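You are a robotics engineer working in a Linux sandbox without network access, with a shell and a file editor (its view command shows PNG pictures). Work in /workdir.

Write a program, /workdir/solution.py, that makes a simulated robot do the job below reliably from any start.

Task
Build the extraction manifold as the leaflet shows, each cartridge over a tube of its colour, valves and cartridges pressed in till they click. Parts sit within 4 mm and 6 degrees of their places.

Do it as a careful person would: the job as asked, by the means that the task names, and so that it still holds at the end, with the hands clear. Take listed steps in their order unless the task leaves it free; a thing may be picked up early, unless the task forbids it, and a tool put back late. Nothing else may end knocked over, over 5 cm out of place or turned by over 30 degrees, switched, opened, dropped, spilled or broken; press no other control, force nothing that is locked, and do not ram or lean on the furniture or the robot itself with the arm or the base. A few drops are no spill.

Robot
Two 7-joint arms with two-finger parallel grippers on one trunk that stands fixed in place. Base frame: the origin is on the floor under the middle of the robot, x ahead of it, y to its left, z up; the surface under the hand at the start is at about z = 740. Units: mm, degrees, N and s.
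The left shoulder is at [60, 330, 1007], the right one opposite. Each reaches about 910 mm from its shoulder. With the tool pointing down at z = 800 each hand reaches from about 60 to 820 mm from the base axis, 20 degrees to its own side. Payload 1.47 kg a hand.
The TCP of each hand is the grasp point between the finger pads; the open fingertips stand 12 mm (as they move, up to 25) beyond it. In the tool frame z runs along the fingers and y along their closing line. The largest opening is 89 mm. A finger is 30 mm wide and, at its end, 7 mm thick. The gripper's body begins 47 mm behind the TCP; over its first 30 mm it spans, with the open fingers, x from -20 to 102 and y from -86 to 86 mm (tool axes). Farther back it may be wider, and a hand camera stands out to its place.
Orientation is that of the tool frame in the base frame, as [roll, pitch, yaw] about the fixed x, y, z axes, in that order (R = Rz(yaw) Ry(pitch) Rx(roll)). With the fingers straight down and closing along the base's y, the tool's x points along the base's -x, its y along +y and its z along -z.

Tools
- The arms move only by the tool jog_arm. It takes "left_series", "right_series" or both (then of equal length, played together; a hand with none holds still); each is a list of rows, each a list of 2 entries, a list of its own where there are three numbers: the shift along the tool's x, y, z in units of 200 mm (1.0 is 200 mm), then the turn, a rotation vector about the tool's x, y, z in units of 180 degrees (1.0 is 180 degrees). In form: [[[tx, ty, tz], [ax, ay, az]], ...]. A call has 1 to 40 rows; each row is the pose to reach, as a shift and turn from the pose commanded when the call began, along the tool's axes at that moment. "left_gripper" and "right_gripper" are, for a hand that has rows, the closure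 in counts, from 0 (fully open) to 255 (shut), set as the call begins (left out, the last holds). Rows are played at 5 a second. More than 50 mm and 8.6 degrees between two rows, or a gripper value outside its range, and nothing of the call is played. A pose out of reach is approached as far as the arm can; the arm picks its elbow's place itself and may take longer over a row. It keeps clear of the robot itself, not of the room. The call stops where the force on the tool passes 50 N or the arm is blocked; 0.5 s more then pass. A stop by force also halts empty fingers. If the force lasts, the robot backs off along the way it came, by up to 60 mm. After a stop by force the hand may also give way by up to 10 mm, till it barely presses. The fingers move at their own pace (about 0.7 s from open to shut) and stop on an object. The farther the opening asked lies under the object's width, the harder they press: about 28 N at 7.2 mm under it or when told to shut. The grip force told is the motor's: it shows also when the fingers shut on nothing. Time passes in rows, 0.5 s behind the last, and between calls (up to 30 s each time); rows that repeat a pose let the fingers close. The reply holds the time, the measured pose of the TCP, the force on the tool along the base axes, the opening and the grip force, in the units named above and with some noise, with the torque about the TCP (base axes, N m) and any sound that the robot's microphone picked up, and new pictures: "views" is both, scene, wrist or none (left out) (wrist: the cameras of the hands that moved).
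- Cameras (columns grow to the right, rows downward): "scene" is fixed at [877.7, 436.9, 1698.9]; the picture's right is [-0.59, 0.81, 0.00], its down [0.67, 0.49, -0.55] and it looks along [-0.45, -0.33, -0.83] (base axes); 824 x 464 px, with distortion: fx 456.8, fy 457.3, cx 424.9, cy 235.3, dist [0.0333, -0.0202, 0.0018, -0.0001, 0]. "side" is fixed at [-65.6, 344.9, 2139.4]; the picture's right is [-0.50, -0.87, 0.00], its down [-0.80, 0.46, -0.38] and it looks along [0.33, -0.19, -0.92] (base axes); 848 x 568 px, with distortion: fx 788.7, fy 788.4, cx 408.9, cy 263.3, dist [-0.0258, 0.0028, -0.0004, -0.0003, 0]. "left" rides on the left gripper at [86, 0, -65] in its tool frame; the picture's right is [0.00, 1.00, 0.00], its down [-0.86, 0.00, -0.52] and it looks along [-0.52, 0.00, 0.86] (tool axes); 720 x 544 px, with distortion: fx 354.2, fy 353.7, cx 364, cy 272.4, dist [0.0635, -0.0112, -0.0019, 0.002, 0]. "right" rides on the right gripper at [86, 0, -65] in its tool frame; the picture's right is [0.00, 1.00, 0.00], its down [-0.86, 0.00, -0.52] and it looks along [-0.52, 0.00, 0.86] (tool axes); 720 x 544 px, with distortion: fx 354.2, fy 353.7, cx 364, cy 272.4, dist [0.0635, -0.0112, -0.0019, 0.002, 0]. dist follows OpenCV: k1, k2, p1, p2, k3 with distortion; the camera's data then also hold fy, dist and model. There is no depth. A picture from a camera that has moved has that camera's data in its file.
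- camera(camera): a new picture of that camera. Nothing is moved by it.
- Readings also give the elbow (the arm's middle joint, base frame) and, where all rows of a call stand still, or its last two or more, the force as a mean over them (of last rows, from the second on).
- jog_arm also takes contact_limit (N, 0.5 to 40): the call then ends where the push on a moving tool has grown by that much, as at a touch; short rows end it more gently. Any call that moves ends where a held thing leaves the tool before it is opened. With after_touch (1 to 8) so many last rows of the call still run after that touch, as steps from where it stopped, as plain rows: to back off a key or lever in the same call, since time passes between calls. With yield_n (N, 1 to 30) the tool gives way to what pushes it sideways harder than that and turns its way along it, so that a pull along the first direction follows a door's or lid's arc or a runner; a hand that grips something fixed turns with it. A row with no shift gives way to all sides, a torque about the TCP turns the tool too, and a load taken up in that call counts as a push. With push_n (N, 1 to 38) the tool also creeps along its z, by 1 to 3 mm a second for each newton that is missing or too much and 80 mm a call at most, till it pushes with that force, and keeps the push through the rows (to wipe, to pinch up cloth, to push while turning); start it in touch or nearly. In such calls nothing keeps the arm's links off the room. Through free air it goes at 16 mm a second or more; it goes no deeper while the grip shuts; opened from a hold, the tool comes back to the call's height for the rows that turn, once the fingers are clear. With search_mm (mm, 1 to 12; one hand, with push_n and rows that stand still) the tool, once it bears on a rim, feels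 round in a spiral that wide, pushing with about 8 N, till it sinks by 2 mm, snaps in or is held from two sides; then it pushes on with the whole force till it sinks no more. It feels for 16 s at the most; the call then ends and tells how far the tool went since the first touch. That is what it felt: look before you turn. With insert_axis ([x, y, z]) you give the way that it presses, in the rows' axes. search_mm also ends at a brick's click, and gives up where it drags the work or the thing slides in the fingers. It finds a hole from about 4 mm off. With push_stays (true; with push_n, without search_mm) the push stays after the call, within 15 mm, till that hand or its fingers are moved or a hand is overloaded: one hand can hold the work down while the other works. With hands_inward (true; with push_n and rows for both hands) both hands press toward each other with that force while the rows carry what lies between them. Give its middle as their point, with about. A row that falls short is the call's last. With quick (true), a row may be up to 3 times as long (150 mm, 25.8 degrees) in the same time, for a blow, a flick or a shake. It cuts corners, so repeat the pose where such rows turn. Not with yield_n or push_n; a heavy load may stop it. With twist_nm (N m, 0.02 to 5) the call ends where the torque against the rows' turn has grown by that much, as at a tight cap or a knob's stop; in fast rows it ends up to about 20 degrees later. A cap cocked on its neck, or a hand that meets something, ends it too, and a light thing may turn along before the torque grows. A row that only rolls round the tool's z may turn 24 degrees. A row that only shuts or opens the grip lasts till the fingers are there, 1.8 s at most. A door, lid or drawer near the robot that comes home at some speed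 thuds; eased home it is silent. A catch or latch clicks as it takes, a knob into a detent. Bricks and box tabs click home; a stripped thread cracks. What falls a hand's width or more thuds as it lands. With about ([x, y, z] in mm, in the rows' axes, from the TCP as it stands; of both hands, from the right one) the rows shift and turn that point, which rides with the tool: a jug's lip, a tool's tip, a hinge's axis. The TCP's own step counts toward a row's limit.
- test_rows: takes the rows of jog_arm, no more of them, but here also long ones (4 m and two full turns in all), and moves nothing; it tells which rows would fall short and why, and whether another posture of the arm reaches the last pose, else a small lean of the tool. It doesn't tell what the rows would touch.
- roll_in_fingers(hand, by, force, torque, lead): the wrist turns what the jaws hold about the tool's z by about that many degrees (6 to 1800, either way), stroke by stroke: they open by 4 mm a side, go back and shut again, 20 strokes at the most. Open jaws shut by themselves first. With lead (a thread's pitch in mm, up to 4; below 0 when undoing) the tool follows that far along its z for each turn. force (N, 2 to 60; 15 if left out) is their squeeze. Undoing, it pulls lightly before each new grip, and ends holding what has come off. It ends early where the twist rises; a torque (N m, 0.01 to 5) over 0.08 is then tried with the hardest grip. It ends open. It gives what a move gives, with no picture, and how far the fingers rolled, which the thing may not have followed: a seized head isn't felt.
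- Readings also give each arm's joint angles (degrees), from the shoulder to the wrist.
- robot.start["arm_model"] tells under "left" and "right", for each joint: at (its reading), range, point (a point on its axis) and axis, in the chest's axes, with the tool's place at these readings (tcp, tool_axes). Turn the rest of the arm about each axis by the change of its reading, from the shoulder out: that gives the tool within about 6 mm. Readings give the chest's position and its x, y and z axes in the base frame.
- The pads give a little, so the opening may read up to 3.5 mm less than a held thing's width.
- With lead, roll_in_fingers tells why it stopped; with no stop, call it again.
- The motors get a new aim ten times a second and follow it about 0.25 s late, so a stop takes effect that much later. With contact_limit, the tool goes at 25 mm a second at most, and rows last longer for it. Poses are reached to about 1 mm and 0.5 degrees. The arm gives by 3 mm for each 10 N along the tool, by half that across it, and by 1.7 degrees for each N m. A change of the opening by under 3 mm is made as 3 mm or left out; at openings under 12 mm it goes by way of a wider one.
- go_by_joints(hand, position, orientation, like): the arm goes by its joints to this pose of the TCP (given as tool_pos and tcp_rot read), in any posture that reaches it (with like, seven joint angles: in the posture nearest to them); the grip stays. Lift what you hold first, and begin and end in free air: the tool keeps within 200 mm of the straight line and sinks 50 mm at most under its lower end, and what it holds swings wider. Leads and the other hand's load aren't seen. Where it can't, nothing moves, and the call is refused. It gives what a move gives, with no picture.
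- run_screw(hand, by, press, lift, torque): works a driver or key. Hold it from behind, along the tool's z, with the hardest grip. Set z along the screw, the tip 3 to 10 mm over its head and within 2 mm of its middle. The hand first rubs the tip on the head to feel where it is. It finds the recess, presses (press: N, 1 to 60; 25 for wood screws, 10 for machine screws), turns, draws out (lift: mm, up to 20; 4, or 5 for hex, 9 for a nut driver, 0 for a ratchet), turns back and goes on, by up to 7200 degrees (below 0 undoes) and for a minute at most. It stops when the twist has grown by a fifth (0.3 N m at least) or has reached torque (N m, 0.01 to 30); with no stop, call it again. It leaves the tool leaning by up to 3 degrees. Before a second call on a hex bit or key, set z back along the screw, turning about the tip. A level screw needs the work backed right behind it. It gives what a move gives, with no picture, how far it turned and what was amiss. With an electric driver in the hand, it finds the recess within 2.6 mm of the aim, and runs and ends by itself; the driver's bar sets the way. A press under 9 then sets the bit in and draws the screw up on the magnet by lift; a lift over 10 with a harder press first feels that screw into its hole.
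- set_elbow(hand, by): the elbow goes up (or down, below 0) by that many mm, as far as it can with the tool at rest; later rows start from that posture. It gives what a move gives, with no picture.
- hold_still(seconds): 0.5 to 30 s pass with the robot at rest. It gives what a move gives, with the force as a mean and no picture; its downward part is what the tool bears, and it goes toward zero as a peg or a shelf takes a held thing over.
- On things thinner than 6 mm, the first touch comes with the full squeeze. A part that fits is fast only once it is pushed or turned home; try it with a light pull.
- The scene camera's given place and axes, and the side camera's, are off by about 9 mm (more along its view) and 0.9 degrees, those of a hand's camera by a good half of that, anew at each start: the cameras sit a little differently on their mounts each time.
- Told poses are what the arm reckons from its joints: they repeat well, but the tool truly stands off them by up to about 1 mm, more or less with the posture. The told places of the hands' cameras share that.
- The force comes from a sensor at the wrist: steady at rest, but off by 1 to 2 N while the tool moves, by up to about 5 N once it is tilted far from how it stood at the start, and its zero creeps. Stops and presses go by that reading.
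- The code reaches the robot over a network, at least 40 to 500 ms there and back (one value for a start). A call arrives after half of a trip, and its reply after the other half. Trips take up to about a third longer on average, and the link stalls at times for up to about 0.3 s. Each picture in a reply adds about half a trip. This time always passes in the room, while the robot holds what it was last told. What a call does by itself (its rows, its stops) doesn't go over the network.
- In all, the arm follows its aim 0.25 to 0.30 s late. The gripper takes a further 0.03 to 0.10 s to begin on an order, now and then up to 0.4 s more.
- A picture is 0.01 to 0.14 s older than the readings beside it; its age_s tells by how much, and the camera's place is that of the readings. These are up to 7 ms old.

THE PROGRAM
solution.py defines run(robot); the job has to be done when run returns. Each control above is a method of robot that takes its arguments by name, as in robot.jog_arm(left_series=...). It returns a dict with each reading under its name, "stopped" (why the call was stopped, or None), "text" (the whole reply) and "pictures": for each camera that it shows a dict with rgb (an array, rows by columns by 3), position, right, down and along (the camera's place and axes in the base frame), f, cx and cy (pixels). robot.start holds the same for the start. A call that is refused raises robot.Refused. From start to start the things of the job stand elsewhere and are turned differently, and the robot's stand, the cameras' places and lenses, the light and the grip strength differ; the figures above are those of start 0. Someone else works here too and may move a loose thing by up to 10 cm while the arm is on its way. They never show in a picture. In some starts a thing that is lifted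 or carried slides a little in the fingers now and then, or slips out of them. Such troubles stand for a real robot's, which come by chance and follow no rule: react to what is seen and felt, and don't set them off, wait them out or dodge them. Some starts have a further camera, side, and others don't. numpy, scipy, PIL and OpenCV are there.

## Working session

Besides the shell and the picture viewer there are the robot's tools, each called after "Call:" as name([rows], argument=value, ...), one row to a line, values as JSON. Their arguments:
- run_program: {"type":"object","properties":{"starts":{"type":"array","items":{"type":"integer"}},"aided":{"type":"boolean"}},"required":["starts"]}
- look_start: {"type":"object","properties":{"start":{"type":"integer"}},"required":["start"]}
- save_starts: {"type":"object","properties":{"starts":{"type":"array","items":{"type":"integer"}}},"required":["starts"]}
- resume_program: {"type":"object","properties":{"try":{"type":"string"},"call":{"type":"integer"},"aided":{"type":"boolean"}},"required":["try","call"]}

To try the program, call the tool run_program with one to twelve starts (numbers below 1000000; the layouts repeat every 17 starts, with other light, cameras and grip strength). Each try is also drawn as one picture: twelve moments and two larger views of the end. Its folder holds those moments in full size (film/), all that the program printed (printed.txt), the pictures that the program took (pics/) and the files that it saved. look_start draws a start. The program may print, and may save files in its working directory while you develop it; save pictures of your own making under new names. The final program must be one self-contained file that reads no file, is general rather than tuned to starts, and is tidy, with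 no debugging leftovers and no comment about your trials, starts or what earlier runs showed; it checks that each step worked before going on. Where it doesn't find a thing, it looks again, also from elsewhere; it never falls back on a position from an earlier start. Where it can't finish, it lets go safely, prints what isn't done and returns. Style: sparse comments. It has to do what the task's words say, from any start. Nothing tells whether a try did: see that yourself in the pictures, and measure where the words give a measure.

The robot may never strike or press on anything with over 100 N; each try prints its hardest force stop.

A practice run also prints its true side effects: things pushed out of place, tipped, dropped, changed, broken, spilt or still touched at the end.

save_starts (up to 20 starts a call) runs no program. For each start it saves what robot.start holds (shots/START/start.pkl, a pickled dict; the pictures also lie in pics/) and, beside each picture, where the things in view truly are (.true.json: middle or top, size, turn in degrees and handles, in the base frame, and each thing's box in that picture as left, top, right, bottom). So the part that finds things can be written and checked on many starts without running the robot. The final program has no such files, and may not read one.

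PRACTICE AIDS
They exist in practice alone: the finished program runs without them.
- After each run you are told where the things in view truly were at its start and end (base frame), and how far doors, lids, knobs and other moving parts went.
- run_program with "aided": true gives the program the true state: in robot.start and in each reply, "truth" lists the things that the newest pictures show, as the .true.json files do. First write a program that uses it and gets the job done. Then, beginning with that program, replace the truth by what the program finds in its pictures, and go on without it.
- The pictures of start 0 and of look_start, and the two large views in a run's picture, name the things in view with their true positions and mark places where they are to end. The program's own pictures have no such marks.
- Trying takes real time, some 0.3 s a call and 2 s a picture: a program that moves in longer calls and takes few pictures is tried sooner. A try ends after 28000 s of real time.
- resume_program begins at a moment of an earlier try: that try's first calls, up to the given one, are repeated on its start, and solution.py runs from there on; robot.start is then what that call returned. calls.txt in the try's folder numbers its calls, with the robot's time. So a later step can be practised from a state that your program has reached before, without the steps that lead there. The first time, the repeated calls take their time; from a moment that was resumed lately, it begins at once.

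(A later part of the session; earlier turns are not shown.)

```bash
cd /workdir && cat src/a_geometry.py src/b_shapes.py
```

```text
"""Builds the extraction manifold: rack, tubes, lid, valves, cartridges.

The left hand assembles. The right hand picks lying parts up and hands them over.
Units are mm, degrees and N.
"""
import collections
import contextlib
import copy
import functools
import itertools

import cv2
import numpy as np
from scipy import ndimage
from scipy.optimize import least_squares
from scipy.spatial.transform import Rotation

TABLE = 740.0
X, Y, Z = np.eye(3)


# ---------------------------------------------------------------- geometry

def length(v):
    return np.linalg.norm(v, axis=-1)


def unit(v):
    v = np.asarray(v, float)
    return v / (length(v)[..., None] + 1e-12)


def dot(a, b):
    return (a * b).sum(-1)


def cross(a, b):
    return a[..., [1, 2, 0]] * b[..., [2, 0, 1]] - a[..., [2, 0, 1]] * b[..., [1, 2, 0]]


def turn(axis, degrees=1.0):
    return cv2.Rodrigues(np.asarray(axis, float) * np.radians(degrees))[0]


def rotvec(R):
    return Rotation.from_matrix(R).as_rotvec(degrees=True)


def wrap(degrees):
    return (degrees + 180.0) % 360.0 - 180.0


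def heading(v):
    return np.degrees(np.arctan2(v[1], v[0]))


def frame(z, x):
    """Axes with the given z, and with x as near to the given one as can be."""
    z = unit(z)
    x = unit(x - z * (z @ x))
    return np.c_[x, cross(z, x), z]


def downward(yaw, lean=0.0):
    """Tool axes with the fingers down; the camera looks toward `yaw`, and so does the lean."""
    return turn(Z, yaw) @ turn(Y, -lean) @ np.diag([-1.0, 1.0, -1.0])


class Pose:
    def __init__(self, p=(0, 0, 0), R=np.eye(3)):
        self.p, self.R = np.array(p, float), R

    def __matmul__(self, other):
        return Pose(self(other.p), self.R @ other.R)

    def __add__(self, shift):
        return Pose(self.p + shift, self.R)

    def __sub__(self, shift):
        return Pose(self.p - shift, self.R)

    def __call__(self, points):
        return self.p + np.asarray(points) @ self.R.T

    def local(self, points):
        return (points - self.p) @ self.R

    def inverse(self):
        return Pose(-self.p @ self.R, self.R.T)

    @property
    def yaw(self):
        return heading(self.R[:, 0])


def turned(pose, R, pivot):
    return Pose(pivot, R) @ (pose - pivot)


def standing(x, y, yaw, z=TABLE):
    return Pose((x, y, z), turn(Z, yaw))


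class Box:
    def __init__(self, pose, half):
        self.pose, self.half = pose, half

    def moved(self, pose):
        return Box(pose @ self.pose, self.half)

    def distance(self, points):
        d = np.abs(self.pose.local(points)) - self.half
        return length(np.maximum(d, 0)) + np.minimum(d.max(-1), 0)

    def hides(self, eye, points):
        start = self.pose.local(eye)
        way = self.pose.local(points) - start + 1e-9
        a, b = (-self.half - start) / way, (self.half - start) / way
        near, far = np.minimum(a, b).max(-1), np.maximum(a, b).min(-1)
        return (near < far) & (far > 0) & ((1 - near) * length(way) > 1.0)

    def skin(self, spacing):
        ticks = [np.linspace(-h, h, int(np.ceil(2 * h / spacing)) + 1) for h in self.half]
        points = np.stack(np.meshgrid(*ticks), -1).reshape(-1, 3)
        return self.pose(points[(np.abs(points) > self.half - 1e-6).any(1)])


def span(x, y, z, R=np.eye(3)):
    """A box from its range along each axis; a single number is a half width."""
    ranges = np.array([(-r, r) if np.isscalar(r) else sorted(r) for r in (x, y, z)], float)
    return Box(Pose(R @ ranges.mean(1), R), (ranges[:, 1] - ranges[:, 0]) / 2)


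def clearance(points, boxes, most=200.0):
    """Each point's distance from the nearest box."""
    flat = points.reshape(-1, 3)
    middle = (flat.min(0) + flat.max(0)) / 2
    reach = length(flat.max(0) - middle) + most
    least = np.full(points.shape[:-1], most)
    for box in boxes:
        if box.distance(middle) < reach:
            least = np.minimum(least, box.distance(points))
    return least
# ---------------------------------------------------------------- shapes

GREY, RED, YELLOW, BLUE, GREEN, OWN = range(6)
COLOURS = {RED: "red", YELLOW: "yellow", BLUE: "blue"}
COLUMNS = {RED: -46.0, YELLOW: 0.0, BLUE: 46.0}
GRID = [(x, y) for y in (24.0, -24.0) for x in COLUMNS.values()]
ROW = [(x, 0.0) for x in np.arange(-100.0, 101.0, 40.0)]
LENS = Pose((86.4, 0, -65.8), np.array([[0, -0.8555, -0.5179], [1, 0, 0], [0, -0.5179, 0.8555]]))
LENS_TILT = 31.2


def edge(points, tangent, outward, channel, face, other=0 * Z):
    """Samples of an edge whose inside is high in `channel`.

    With two faces it shows as an outline; with one it is a mark on that face.
    """
    columns = points, tangent, outward, face, other
    return np.c_[np.hstack(np.broadcast_arrays(*map(np.atleast_2d, columns))),
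                 np.full(len(points), channel)]


def line(a, b, spacing):
    count = max(1, round(length(b - a) / spacing))
    return a + (np.arange(count)[:, None] + 0.5) / count * (b - a)


def spokes(count, offset=0.0):
    angles = 2 * np.pi * (np.arange(count) + offset) / count
    return np.c_[np.cos(angles), np.sin(angles), np.zeros(count)]


def box_edges(box, channel, spacing, trim=0.5, axes=(0, 1, 2)):
    rows = []
    for i, s, t in itertools.product(axes, (-1, 1), (-1, 1)):
        j, k = (i + 1) % 3, (i + 2) % 3
        along, a, b = box.pose.R[:, i], s * box.pose.R[:, j], t * box.pose.R[:, k]
        middle = box.pose.p + a * box.half[j] + b * box.half[k]
        end = along * (box.half[i] - trim)
        rows.append(edge(line(middle - end, middle + end, spacing), along, a + b, channel, a, b))
    return rows


def rectangle(middle, u, v, channel, face, spacing, sign=1):
    return [edge(line(middle + s * a - 0.85 * b, middle + s * a + 0.85 * b, spacing), unit(b),
                 sign * s * unit(a), channel, face)
            for a, b in ((u, v), (v, u)) for s in (-1, 1)]


def holes(places, z, radius, face=Z, sign=-1):
    out = spokes(12)
    return [edge(radius * out + (x, y, z), cross(Z, out), sign * out, GREY, face) for x, y in places]


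class Shape:
    """A thing that stands on the bench; its origin is under its middle."""

    def __init__(self, name, top, half, boxes, edges, places=(), knob=None, opaque=None):
        self.name, self.top, self.half, self.places, self.knob = name, top, half, places, knob
        self.boxes = boxes + ([span(7, 7, (top, knob))] if knob else [])
        self.opaque = self.boxes if opaque is None else opaque
        self.edges = np.vstack(edges)
        self.points = np.vstack([box.skin(15) for box in self.boxes])

    def hides(self, eye, points):
        if not self.knob:
            return np.zeros(len(points), bool)
        return span(9, 9, (self.top + 1, self.knob + 2)).hides(eye, points)


def plate(name, half, top, thick, places, radius, knob=None):
    outline = box_edges(span(*half, (top - thick, top)), GREY, 9, trim=8, axes=(0, 1))
    return Shape(name, top, half, [span(*half, (0, top))], outline + holes(places, top, radius),
                 places, knob, [span(*half, (top - thick, top))] if knob else None)


def tank(empty):
    walls = [span((s * 75, s * 83), 58, (0, 113)) for s in (-1, 1)]
    walls += [span(83, (s * 50, s * 58), (0, 113)) for s in (-1, 1)]
    fittings = span(66, (-88, -58), (0, 70))
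    edges = rectangle(113 * Z, 83 * X, 58 * Y, GREY, Z, 6) + rectangle(113 * Z, 75 * X, 50 * Y, GREY, Z, 6, -1) * empty
    for (colour, x), face in itertools.product(COLUMNS.items(), (-Y, Y)):
        edges += rectangle(np.array([x, -58, 99]), 12 * X, 8 * Z, colour, face, 5)
    return Shape("tank", 113, (83, 58), walls + [fittings, span(83, 58, (0, 11))], edges)


def leaflet():
    slope = turn(X, 57.5)
    board = span(210, (0, 297), (-3, 4), slope).moved(Pose((0, -20, 0)))
    edges = [edge(line(np.array([-205, -20, 3]), np.array([205, -20, 3]), 12), X, -Y, GREY, Z)]
    for s in (-1, 1):
        corner = np.array([s * 210, -20, 5])
        edges.append(edge(line(corner, corner + 200 * slope[:, 1], 12), slope[:, 1], s * X, GREY, slope[:, 2]))
    return Shape("leaflet", 3, (210, 20), [board, span(210, (-20, 172), (0, 6)), span(210, (135, 172), (0, 250))], edges)


class Rod:
    """A round part. Its origin is the middle of its top; z runs to its tip and x to its tap.

    `rest` is the height of its top and its slope when it lies. It is picked up `across` so far
    from its top, and held from above with the fingertips at `depth`.
    """

    def __init__(self, name, sections, rest, across, depth, tap=None, bore=None):
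        self.name, self.sections, self.tap = name, sections, tap
        self.rest, self.across, self.depth = rest, across, depth
        self.length = sections[-1][1]
        self.radius = self.radius_at(self.length / 2)
        mark = tap or next(span(r, r, (a, b)) for a, b, r, channel in sections if channel == OWN)
        self.mark, self.mark_half = mark.pose.p, mark.half
        self.boxes = [span(r, r, (a, b)) for a, b, r, _ in sections] + ([tap] if tap else [])
        self.opaque = self.boxes
        self.roll = 15 if tap else 0.01
        self.core = np.outer(np.linspace(3, self.length - 12, 8), Z)
        self.points = np.vstack([r * spokes(8) + s * Z for a, b, r, _ in sections
                                 for s in np.linspace(a, b, 2 + int((b - a) / 12))]
                                + ([tap.skin(14)] if tap else []))
        edges = box_edges(tap, GREEN, 1.5) if tap else []
        edges += holes([(0, 0)], bore[1], bore[0], -Z) if bore else []
        out, before, after = spokes(32), spokes(32, -0.5), spokes(32, 0.5)
        for a, b, r, channel in sections:
            if channel is None:
                continue
            edges += [edge(r * out + s, Z, out, channel, before, after) for s in line(a * Z, b * Z, 2.5)]
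            for s, end in ((a, -Z), (b, Z)):
                rim = r * out + s * Z
                if channel == OWN:
                    edges.append(edge(rim, cross(Z, out), end, OWN, out))
                elif self.radius_at(s + end[2] * 0.1) < r - 0.5:
                    edges.append(edge(rim, cross(Z, out), out + end, channel, out, end))
        self.edges = np.vstack(edges)

    def radius_at(self, s):
        return sum(r * ((s >= a) & (s < b)) for a, b, r, _ in self.sections)

    def hides_mark(self, eyes):
        return (eyes[:, 0] < -0.8 * length(eyes[:, :2])) & bool(self.tap)

    def hides(self, eye, points):
        way = points + np.array([1.5, 3, 5, 8, 12, 17, 23, 30])[:, None, None] * unit(eye - points)
        hidden = (length(way[..., :2]) < self.radius_at(way[..., 2]) - 0.4).any(0)
        hidden &= length(points[:, :2]) > self.radius_at(points[:, 2]) - 3
        return hidden | Box(self.tap.pose, self.tap.half - 0.3).hides(eye, points) if self.tap else hidden


TANK, FILLED_TANK = TANKS = tank(empty=True), tank(empty=False)
LEAFLET = leaflet()
RACK = plate("rack", (73.5, 48.5), 58, 4, GRID, 9, knob=96)
LID = plate("lid", (83, 58), 38, 13, GRID, 5.25, knob=59)
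LOW_STAND = plate("valve stand", (125, 32), 20, 8, ROW, 2.6)
HIGH_STAND = plate("stand", (125, 32), 48, 8, ROW, 9)
VALVE = Rod("valve", [(0, 27.3, 6.1, GREY), (27.3, 35, 1.8, GREY)], (6, 0), 30, 10,
            tap=span((9.3, 12.7), 1.45, (11.4, 25.2)), bore=(2.15, 1.3))
CARTRIDGE = Rod("cartridge", [(0, 2.5, 9.9, GREY), (2.5, 6.5, 7.9, GREY), (6.5, 30.4, 8.15, OWN),
                              (30.4, 66.3, 7.9, GREY), (66.3, 74.1, 2, GREY)], (9.8, 1.7), 48, 14)
TUBE = Rod("tube", [(0, 2, 8, None), (2, 20, 8.3, OWN), (20, 85, 8, None)], (8, 0), 50, 22)


class Thing:
    def __init__(self, shape, pose, colour=GREY):
        self.shape, self.pose, self.colour = shape, pose, colour
        self.support = self.seen = 0.0

    def __str__(self):
        return f"{COLOURS.get(self.colour, '')} {self.shape.name}".strip()

    @property
    def upright(self):
        return self.pose.R[2, 2] < -0.9

    @property
    def tip(self):
        return self.pose(self.shape.length * Z)

    @property
    def mark(self):
        return self.pose(self.shape.mark)

    def at(self, pose):
        return Thing(self.shape, pose, self.colour)

    def boxes(self):
        return [box.moved(self.pose) for box in self.shape.boxes]

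    def points(self):
        return self.pose(self.shape.points)

    def places(self):
        return self.pose([(x, y, self.shape.top) for x, y in self.shape.places])


def solids(things):
    return [box for thing in things for box in thing.boxes()]


def screens(things):
    return [box.moved(thing.pose) for thing in things for box in thing.shape.opaque]


def fingertip(width):
    """How far the fingers stand beyond the TCP; they swing on 56 mm links."""
    return np.sqrt(56 ** 2 - (width / 2 - 8.5) ** 2) - 30.6


def gripper(width):
    """Boxes in the tool frame: eight for the fingers and their links, then the body and the camera."""
    tip, w = fingertip(width), width / 2
    boxes = []
    for s in (-1, 1):
        boxes += [span(15, (s * w, s * (w + 7)), (tip - 42, tip)),
                  span(8, (s * w, s * (w + 13)), (tip - 42, tip - 14)),
                  span(13, (s * (w + 1), s * (w + 20)), (tip - 58, tip - 38)),
                  span(15, (s * 8, s * max(56, w + 32)), (-55, tip - 56))]
    return boxes + [span(7, 50 + 0.83 * w, (-88, -50)), span((-24, 31), 51, (-80, -47)),
                    span((-34, 36), 51, (-150, -80)), span(40, 54, (-195, -150)), span(65, 65, (-260, -195)),
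                    span((-56, -30), 18, (-118, -81)), span((36, 72), 6, (-128, -95)), span((70, 109), 15, (-100, -64))]
```

```bash
cd /workdir && cat src/c_vision.py
```

```text
# ---------------------------------------------------------------- vision

def channels(rgb):
    r, g, b = np.moveaxis(rgb.astype(np.float32), -1, 0)
    return np.stack([(r + g + b) / 3, r - np.maximum(g, b), np.minimum(r, g) - b,
                     b - np.maximum(r, g), g - np.maximum(r, b)])


def vividness(rgb):
    return channels(rgb) / (rgb.max(-1) + 25.0)


def mounted(told, mount):
    return told @ Pose(mount[:3], turn(mount[3:]))


class View:
    """An undistorted hand-camera picture; `mount` is that camera's correction, shared by its views."""

    def __init__(self, picture, mount, fingers):
        self.K = np.array([[picture["f"], 0, picture["cx"]], [0, picture["fy"], picture["cy"]], [0, 0, 1]])
        size = picture["rgb"].shape[1::-1]
        maps = cv2.initUndistortRectifyMap(self.K, np.array(picture["dist"]), None, self.K, size, cv2.CV_32FC1)
        self.rgb = cv2.remap(picture["rgb"], *maps, cv2.INTER_CUBIC, borderMode=cv2.BORDER_REPLICATE)
        self.margin = np.array([26, 14])
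        axes = np.c_[picture["right"], picture["down"], picture["along"]]
        self.told = Pose(picture["position"], Rotation.from_matrix(axes).as_matrix())
        self.mount, self.fingers = mount, fingers

    @property
    def pose(self):
        return mounted(self.told, self.mount)

    def without(self, boxes):
        view = copy.copy(self)
        view.fingers = self.fingers + boxes
        return view

    def project(self, points, pose=None):
        q = (pose or self.pose).local(points) @ self.K.T
        return q[..., :2] / np.maximum(q[..., 2:], 1.0)

    def ray(self, pixel):
        return unit(self.pose.R @ np.linalg.solve(self.K, np.r_[pixel, 1]))

    def shows(self, points, boxes=()):
        uv, eye = self.project(points), self.pose.p
        shown = ((uv > self.margin) & (uv < self.rgb.shape[1::-1] - self.margin)).all(-1)
        for box in (*self.fingers, *boxes):
            if shown.any():
                shown[shown] = ~box.hides(eye, points[shown])
        return shown

    def sample(self, uv):
        return cv2.remap(self.rgb, uv.astype(np.float32), None, cv2.INTER_LINEAR,
                         borderMode=cv2.BORDER_REPLICATE)


def plan(middle, half, step, z):
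    x, y = np.meshgrid(*(m + np.arange(-h, h + step / 2, step) for m, h in zip(middle, half)))
    return np.stack([x, y, np.full_like(x, z)], -1)


def outline_field(views, grid):
    """Low inside bright outlines that lie in the grid's plane, high just outside them."""
    total, count = np.zeros((2, *grid.shape[:2]), np.float32), 0.5
    for view in views:
        shown = ndimage.binary_erosion(view.shows(grid), iterations=3, border_value=1)
        grey = np.log(view.sample(view.project(grid)).mean(-1, dtype=np.float32) + 30)
        slope = np.array(np.gradient(cv2.GaussianBlur(grey, None, 0.8)))
        total += shown * slope / (np.hypot(*slope) + 0.06)
        count = count + shown
    total /= count
    return cv2.GaussianBlur(np.gradient(total[0], axis=0) + np.gradient(total[1], axis=1), None, 0.7)


def locate(shape, views, middle, half, yaws, count=1, floor=TABLE, step=2.0):
    """The likeliest places of a shape's outline around `middle`."""
    radius = int(np.hypot(*shape.half) / step) + 2
    grid = plan(middle, np.add(half, radius * step), step, floor + shape.top)
    field = outline_field(views, grid).astype(np.float32)
    around = plan((0, 0), (radius * step,) * 2, step, 0)
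    scores = []
    for yaw in yaws:
        inside = (shape.half - np.abs(around @ turn(Z, yaw))[..., :2]).min(-1)
        template = np.clip(inside / step + 0.5, 0, 1)
        if shape in TANKS:
            template -= np.clip((inside - 8) / step + 0.5, 0, 1)
        scores.append(-cv2.matchTemplate(field, template.astype(np.float32), cv2.TM_CCORR))
    best, which = np.max(scores, 0), np.argmax(scores, 0)
    places = grid[radius:-radius, radius:-radius]
    found = []
    for _ in range(count):
        peak = np.unravel_index(best.argmax(), best.shape)
        found.append(Thing(shape, standing(*places[peak][:2], yaws[which[peak]], floor)))
        best[length(places - places[peak]) < 25] = -np.inf
    return found


def match_edges(view, thing, pose, reach, boxes):
    """For each visible edge sample: its place, image normal, the pixel found and how clearly."""
    rows = thing.shape.edges
    eye = pose.local(view.pose.p)
    sight = unit(eye - rows[:, :3])
    first, second = dot(sight, rows[:, 9:12]), dot(sight, rows[:, 12:15])
    rows = rows[np.where(rows[:, 12:15].any(1), first * second < 0, first > 0.3)]
    rows = rows[~thing.shape.hides(eye, rows[:, :3]) & view.shows(pose(rows[:, :3]), boxes)]
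    if not len(rows):
        return None
    uv = view.project(pose(rows[:, :3]))
    along = unit(view.project(pose(rows[:, :3] + 0.1 * rows[:, 3:6])) - uv)
    normal = along[:, ::-1] * (1, -1)
    normal *= np.sign(dot(normal, view.project(pose(rows[:, :3] + 0.1 * rows[:, 6:9])) - uv))[:, None]
    pixels = max(1.5, reach * view.K[0, 0] / np.median(length(eye - rows[:, :3])))
    offsets = np.arange(-np.ceil(pixels) - 2, np.ceil(pixels) + 2.1, 0.5)
    across = uv[:, None] + offsets[:, None] * normal[:, None]
    rgb = np.mean([view.sample(across + s * along[:, None]) for s in (-0.8, 0, 0.8)], 0)
    channel = np.where(rows[:, 15] == OWN, thing.colour, rows[:, 15]).astype(int)
    index = np.arange(len(rows))
    fall = -2 * ndimage.gaussian_filter1d(channels(rgb)[channel, index], 1.4, order=1, mode="nearest")
    peaks = fall * (fall >= np.roll(fall, 1, 1)) * (fall >= np.roll(fall, -1, 1)) * (np.abs(offsets) <= pixels)
    best = (np.sqrt(np.maximum(peaks, 0)) * np.exp(-(offsets / pixels) ** 2)).argmax(1).clip(1, len(offsets) - 2)
    a, b, c = (fall[index, best + k] for k in (-1, 0, 1))
    offset = offsets[best] + 0.25 * np.clip((a - c) / np.minimum(a - 2 * b + c, -1e-6), -1, 1)
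    clarity = np.clip(peaks[index, best] / (2.5 + 0.035 * rgb.mean(-1)[index, best]) - 0.5, 0, 1)
    return rows[:, :3], normal, uv + offset[:, None] * normal, clarity, pixels


def fit(thing, views, spread, boxes=(), axes=np.eye(3), pivot=None, reaches=(6, 4, 2.5, 1.5, 1)):
    """The thing moved onto its edges in the views.

    `spread` is how far it may shift along, and turn about, `axes`. The result's `support` is the
    share of its visible edges that were found, and `seen` is their number.
    """
    pivot = thing.pose.p if pivot is None else pivot
    # Each view gets a small image shift and a glare width of its own.
    stiffness = 1 / np.r_[spread, [0.5, 0.5, 0.5] * len(views)] ** 2
    x = np.zeros(len(stiffness))

    def posed():
        R = turn(axes @ x[3:6])
        return Pose(pivot + axes @ x[:3] + R @ (thing.pose.p - pivot), R @ thing.pose.R)

    for reach in reaches:
        matches = [match_edges(view, thing, posed(), reach, boxes) for view in views]
        for _ in range(3):
            H, g, pose = np.diag(stiffness), stiffness * x, posed()
            found = seen = 0
            for k, (view, match) in enumerate(zip(views, matches)):
                if match is None:
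                    continue
                local, normal, target, clarity, pixels = match
                points, own = pose(local), slice(6 + 3 * k, 9 + 3 * k)
                uv = view.project(points)
                slope = np.stack([dot(normal, view.project(points + 0.01 * e) - uv) for e in np.eye(3)], 1) / 0.01
                J = np.zeros((len(points), len(x)))
                J[:, :3] = slope @ axes
                J[:, 3:6] = np.radians(cross(points - pivot - axes @ x[:3], slope) @ axes)
                J[:, own] = np.c_[normal, np.ones(len(points))]
                error = dot(normal, uv - target) + J[:, own] @ x[own]
                weight = clarity / (1 + (error / (0.4 * pixels)) ** 2) ** 2
                H += J.T @ (weight[:, None] * J)
                g += J.T @ (weight * error)
                found += clarity[np.abs(error) < 0.6 * pixels].sum()
                seen += len(points)
            x -= np.linalg.solve(H, g)
    result = thing.at(posed())
    result.support, result.seen = found / max(seen, 1), seen
    return result


def fit_standing(thing, views, boxes=(), give=0.3, **options):
    return fit(thing, views, (8, 8, give, 0.1, 0.1, 4), boxes, **options)


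def find_dots(view, thing):
    """Pairs of a place on the thing and the pixel of the dark dot that is seen there."""
    pairs = []
    for local, place in zip(thing.shape.places, thing.places()):
        grid = plan(place[:2], (11, 11), 0.5, place[2])
        if not view.shows(grid[::11, ::11]).all():
            continue
        grey = view.sample(view.project(grid)).mean(-1)
        dark = np.clip(1 - grey / np.percentile(grey, 70), 0.12, 1) - 0.12
        if dark.max() < 0.2:
            continue
        middle = (grid * dark[..., None]).sum((0, 1)) / dark.sum()
        if dark[length(grid - middle) > 8].sum() < 0.03 * dark.sum():
            pairs.append(((*local, thing.shape.top), view.project(middle)))
    return pairs


def calibrate(views, things):
    """Corrects the mount of the views' camera from the dots on the things; returns the dots that agree."""
    sightings = []
    for view, (k, thing) in itertools.product(views, enumerate(things)):
        if view.shows(thing.places()).sum() >= 3:
            here = locate(thing.shape, [view], thing.pose.p[:2], (26, 26), thing.pose.yaw + np.arange(-4, 5, 2))[0]
            pairs = find_dots(view, fit_standing(here, [view], give=3))
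            if len(pairs) >= 3:
                sightings.append((view, k, *map(np.array, zip(*pairs))))
    if len(sightings) < 3:
        return 0

    def errors(x):
        poses = [standing(*place) for place in x[6:].reshape(-1, 3)]
        misses = [view.project(poses[k](local), mounted(view.told, x[:6])) - uv for view, k, local, uv in sightings]
        return np.r_[np.vstack(misses).ravel(), 0.1 * x[:3], x[3:6]]

    start = np.r_[np.zeros(6), np.ravel([(*thing.pose.p[:2], thing.pose.yaw) for thing in things])]
    x = least_squares(errors, start, loss="soft_l1", f_scale=0.7).x
    views[0].mount[:] = x[:6]
    return int((length(errors(x)[:-6].reshape(-1, 2)) < 1.5).sum())
```

```bash
cd /workdir && cat src/d_search.py
```

```text
# ---------------------------------------------------------------- search

def find_standing(shape, views, others, middle=(520, 110), half=(320, 540), last=None):
    """The best supported thing of that shape that stands clear of the others, or None."""
    yaws = np.arange(51.0, 130.0, 3.0) if shape is LEAFLET else np.arange(0.0, 180.0, 3.0)
    floor = last.pose.p[2] if last else TABLE
    best, bar = None, 0.45
    for guess in [last] * bool(last) + locate(shape, views, middle, half, yaws, 4, floor):
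        if guess is not last and clearance(np.array([(*guess.pose.p[:2], TABLE)]), solids(others))[0] < 30:
            continue
        for flip in {"tank": (0, 180), "leaflet": (180,)}.get(shape.name, (0,)) if guess is not last else (0,):
            thing = fit_standing(guess.at(guess.pose @ Pose(R=turn(Z, flip))), views, screens(others),
                                 give=3 if shape is HIGH_STAND else 1)
            if thing.seen > 40 and thing.support > bar:
                best, bar = thing, thing.support + 0.1 * (guess is last)
    return best


def find_again(thing, views, others):
    """A standing thing at or near its last place, turned as little as its symmetry allows."""
    found = find_standing(thing.shape, views, others, thing.pose.p[:2], (120, 120), thing)
    if found and thing.shape not in TANKS and abs(wrap(found.pose.yaw - thing.pose.yaw)) > 90:
        found.pose = found.pose @ Pose(R=turn(Z, 180))
    return found


def find_by_dots(shape, views):
    """A thing with dots, found in single views of a camera whose mount is not yet known."""
    sightings = [(len(find_dots(view, thing)) + thing.support, thing) for view in views
                 for guess in locate(shape, [view], (450, -50), (230, 300), np.arange(50, 131, 4), 4)
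                 for thing in [fit_standing(guess, [view], give=3)]]
    score, thing = max(sightings, key=lambda sighting: sighting[0])
    return thing if score > 4 else None


def spots(view):
    """Coloured patches in a view: colour, ray and area on a unit sphere."""
    vivid = vividness(cv2.GaussianBlur(view.rgb, None, 0.8))
    for colour in (RED, YELLOW, BLUE, GREEN):
        _, _, stats, middles = cv2.connectedComponentsWithStats((vivid[colour] > 0.2).astype(np.uint8))
        for area, middle in zip(stats[1:, cv2.CC_STAT_AREA], middles[1:]):
            ray = view.ray(middle)
            if area >= 6:
                yield colour, ray, area * (ray @ view.pose.R[:, 2]) ** 3 / view.K[0, 0] ** 2


def lying(shape, yaw, roll=0.0):
    """Axes of a rod at rest with its tip toward `yaw` and its tap rolled away from straight up."""
    return turn(Z, yaw) @ turn(Y, shape.rest[1]) @ frame(X, Z) @ turn(Z, roll)


def likeness(shape, colour, poses, views, boxes):
    """How much the views look like the rod, for each of the poses."""
    places, axes = np.array([pose.p for pose in poses])[:, None], np.array([pose.R for pose in poses])
    axis = axes[:, None, :, 2]
    s, r, channel = np.array([(s, r, channel) for a, b, r, channel in shape.sections if b - a > 5 and channel is not None
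                              for s in np.linspace(a + 2.5, b - 2.5, 1 + int((b - a) / 8))]).T
    core, r, n = places + s[:, None] * axis, r[:, None], 2 * len(s)
    half = shape.mark_half[2]
    mark = places + (shape.mark + np.outer((2 - half, 0, half - 2, -half - 2.5, half + 2.5), Z)) @ axes.transpose(0, 2, 1)
    ends = places + np.array([[-5], [shape.length + 5]]) * axis
    total, count = 0.0, 3.0
    for view in views:
        side = unit(cross(axis, mark[:, 1:2] - view.pose.p))
        front = cross(axis, side)
        points = np.concatenate([core + r * (0.9 * front + k * side) for k in (-0.45, 0.45)]
                                + [core + k * (r + 3.5) * side for k in (-1, 1)]
                                + [ends, mark + shape.mark_half[1] * front], 1)
        shown, rgb = view.shows(points, boxes), view.sample(view.project(points))
        shown[:, -5:] &= ~shape.hides_mark(((view.pose.p - places) @ axes)[:, 0])[:, None]
        vivid = np.clip(vividness(rgb)[colour] / 0.12 - 1, -1, 1)
        grey = np.log(rgb.min(-1) + 20.0)
        lighter = np.clip((grey[:, :n] - grey[:, n:2 * n]) / 0.25 - 1, -1, 1)
        if shape.tap:
            lighter = np.maximum(lighter, np.minimum(vivid[:, :n], 0.5))
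        sides = np.where(np.tile(channel, 2) == OWN, np.minimum(vivid[:, :n], -vivid[:, n:2 * n]), lighter)
        beyond = np.clip((grey[:, :n].max(1)[:, None] - grey[:, -7:-5]) / 0.3 - 1, -1, 1)
        band = np.c_[vivid[:, -5:-2], np.minimum(-vivid[:, -2:], vivid[:, -5:-2].max(1)[:, None])]
        weight = np.c_[shown[:, :n] & shown[:, n:2 * n], shown[:, -7:-5] * (shape is not TUBE), 1.5 * shown[:, -5:]]
        total = total + (weight * np.c_[sides, beyond, band]).sum(1)
        count = count + weight.sum(1)
    return total / count


def search(rod, views, boxes, axes, shifts, turns=((0,), (0,), (0,)), pivot=None):
    """The rod at the likeliest of its poses when shifted along, and turned about, `axes`."""
    pivot = rod.pose.p if pivot is None else pivot
    leans = [turned(rod.pose, turn(axes @ angles), pivot) for angles in itertools.product(*turns)]
    poses = [pose + axes @ shift for pose in leans for shift in itertools.product(*shifts)]
    scores = likeness(rod.shape, rod.colour, poses, views, boxes)
    best = poses[scores.argmax()]
    good = [pose for pose, score in zip(poses, scores) if score > scores.max() - 0.03 and np.trace(pose.R.T @ best.R) > 2.7]
    return rod.at(Pose(np.mean([pose.p for pose in good], 0),
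                       Rotation.from_matrix([pose.R for pose in good]).mean().as_matrix()))


def settle(rod, views, boxes):
    """Fits a rod that lies, or stands in a hole; the support also tells how like the rod it looks."""
    roll, reaches = rod.shape.roll, (4, 2.5, 1.5, 1)
    if rod.upright:
        rod = fit(rod, views, (1.5, 1.5, 3, 1.5, 1.5, roll), boxes, reaches=reaches)
    else:
        axes, middle = frame(rod.pose.R[:, 2], Z), rod.pose(rod.shape.length / 2 * Z)
        rod = search(rod, views, boxes, axes, ((0,), (-3, 0, 3), range(-10, 11, 2)), ((-7, 0, 7), (0,), (0,)), middle)
        rod = fit(rod, views, (1, 6, 6, 10, 2, roll), boxes, axes, middle, reaches)
    score = likeness(rod.shape, rod.colour, [rod.pose], views, boxes)[0]
    rod.support = (rod.support + score) / 2 - 0.2 * (rod.shape is TUBE and not rod.upright)
    return rod


def lowest_top(shape, hole):
    """Where the top of a rod is when it stands as deep as can be in a stand's hole."""
    return hole + 27 * Z if shape is VALVE else np.r_[hole[:2], TABLE + 5 + shape.length]


def rod_guesses(shape, eye, ray, scene):
    """Poses of a rod whose coloured mark lies on the ray."""
    guesses = []
    for yaw, roll in itertools.product(range(0, 360, 6), (-110, -45, 0, 45, 110) if shape.tap else (0,)):
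        R = lying(shape, yaw, roll)
        mark = R @ shape.mark
        guesses.append(Pose(eye + ray * (TABLE + shape.rest[0] + mark[2] - eye[2]) / ray[2] - mark, R))
    room = clearance(np.array([guess(shape.core) for guess in guesses]), screens(scene), 10).min(1)
    guesses = [guess for guess, free in zip(guesses, room > 1) if free]
    for stand in scene:
        if stand.shape is (LOW_STAND if shape is VALVE else HIGH_STAND):
            variants = [(yaw, 0) for yaw in range(0, 360, 20)] if shape.tap else [(0, lift) for lift in (0, 5, 10)]
            for hole, (yaw, lift) in itertools.product(stand.places(), variants):
                pose = Pose(lowest_top(shape, hole) + lift * Z, downward(yaw))
                if length(cross(pose(shape.mark) - eye, ray)) < 12:
                    guesses.append(pose)
    return guesses


def overlap(rod, other):
    room = min(clearance(a.pose(a.shape.core), b.boxes()).min() for a, b in ((rod, other), (other, rod)))
    return room < 1 or length(rod.mark - other.mark) < 5


def find_rods(shapes, views, scene, near=None, radius=np.inf):
    """Rods of these shapes that the views show, the surest first."""
    boxes = screens(scene)
    patches = []
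    for view in views:
        eye = view.pose.p
        for colour, ray, area in spots(view):
            low, high = (eye + ray * (TABLE + h - eye[2]) / min(ray[2], -0.1) for h in (10, 85))
            area *= length(low - eye) ** 2
            on_bench = ray[2] < -0.45 and 170 < low[0] < 930 and -520 < high[1] < 760
            close = near is None or length(cross(near - eye, ray)) < radius
            sized = 8 < area < 300 if colour == GREEN else 60 < area < 1100
            if on_bench and close and sized and view.shows(high[None], boxes)[0]:
                patches.append((area * ray[2] ** 4, view, colour, ray, low, high))
    found = []
    for _, view, colour, ray, low, high in sorted(patches, key=lambda patch: -patch[0]):
        eye = view.pose.p
        if any(rod.colour == colour and rod.support > 0.55 and length(cross(rod.mark - eye, ray)) < 12 for rod in found):
            continue
        witnesses = [other for other in views if other.shows(np.array([low, high]), boxes).any()]
        witnesses = sorted(witnesses, key=lambda other: (other is not view, length(other.pose.p - low)))[:4]
        for shape in shapes:
            guesses = rod_guesses(shape, eye, ray, scene) if (shape is VALVE) == (colour == GREEN) else []
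            guesses = [guess for guess in guesses if view.shows(guess(shape.mark[None]), boxes)[0]]
            if not guesses:
                continue
            scores = likeness(shape, colour, guesses, witnesses, boxes)
            axes = np.array([guess.R[:, 2] for guess in guesses])
            for best in {scores.argmax(), (scores - 9 * (axes @ axes[scores.argmax()] > 0.5)).argmax()}:
                if scores[best] > max(0.1, scores.max() - 0.3):
                    rod = settle(Thing(shape, guesses[best], colour), witnesses, boxes)
                    rivals = [other for other in found if overlap(rod, other)]
                    if rod.support > max([0.4] + [other.support for other in rivals]):
                        found = [other for other in found if other not in rivals] + [rod]
    return sorted(found, key=lambda rod: -rod.support)


def turn_to_tap(rod, views, boxes):
    """The rod turned about its axis to where the views show its tap."""
    if not rod.shape.tap:
        return rod
    poses, scores = [rod.pose @ Pose(R=turn(Z, roll)) for roll in range(0, 360, 5)], 0.0
    points = np.array([pose(rod.shape.tap.skin(2)) for pose in poses])
    for view in views:
        eyes = np.array([pose.local(view.pose.p) for pose in poses])
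        shown = view.shows(points, boxes) & ~rod.shape.hides_mark(eyes)[:, None]
        green = np.clip(vividness(view.sample(view.project(points)))[GREEN], 0, 0.25)
        scores = scores + (shown * (green - 0.05)).sum(1)
    return rod.at(poses[scores.argmax()])


def best_fit(rod, guesses, views, spread, boxes, axes):
    """The best supported of the fits that begin at the guesses, which are pairs of a cost and a pose."""
    def fitted(pose):
        return fit(rod.at(pose), views, (*spread, rod.shape.roll), boxes, axes, pose(rod.shape.length * Z), (3, 2, 1.5, 1, 0.7))

    best = max(((cost, fitted(pose)) for cost, pose in guesses), key=lambda pair: pair[1].support - pair[0])[1]
    return fitted(turn_to_tap(best, views, boxes).pose) if rod.shape.tap else best


def slides(rod, axes, grip, tilts, shifts):
    """Ways in which a rod may have turned about the closing line and shifted between the pads."""
    for tilt, shift in itertools.product(tilts, itertools.product(*shifts)):
        yield 0.005 * (abs(tilt) + length(shift)), turned(rod.pose, turn(axes[:, 1], tilt), grip) + axes @ shift


def measure_offered(rod, views, boxes, axes):
    """A rod in the other hand; `axes` are toward that hand, along its closing line and along the rod."""
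    steps, near = np.arange(-10, 11, 2), (0, -2.5, 2.5)
    rod = search(turn_to_tap(rod, views, boxes), views, boxes, axes, (steps, (-3, 0, 3), steps))
    guesses = slides(rod, axes, rod.pose(rod.shape.across * Z), (0, -8, 8), (near, (0,), near))
    return best_fit(rod, guesses, views, (3, 2, 3, 1, 1.5), boxes, axes)


def measure_held(rod, view, axes):
    """A rod that hangs in the camera's own hand, with the height of its tip known."""
    rod = turn_to_tap(rod, [view], ())
    guesses = slides(rod, axes, rod.pose.p, range(-16, 17, 4), ((0, -2.5, 2.5, -5, 5), (0,), (0,)))
    guesses = [(cost, pose + (rod.tip[2] - rod.at(pose).tip[2]) * Z) for cost, pose in guesses]
    return best_fit(rod, guesses, [view], (3, 1, 0.2, 1.5, 3), (), axes)


def measure_slide(rod, view, axes):
    """A rod in the camera's own hand that may have slid or rolled between the pads."""
    return fit(rod, [view], (1, 0.1, 1, 0.1, 2, rod.shape.roll), (), axes, reaches=(4, 2.5, 1.5, 1, 0.7))


def measure_seated(rod, views, boxes):
    return fit(rod, views, (0.3, 0.3, 3, 4, 4, rod.shape.roll), boxes, pivot=rod.tip)
```

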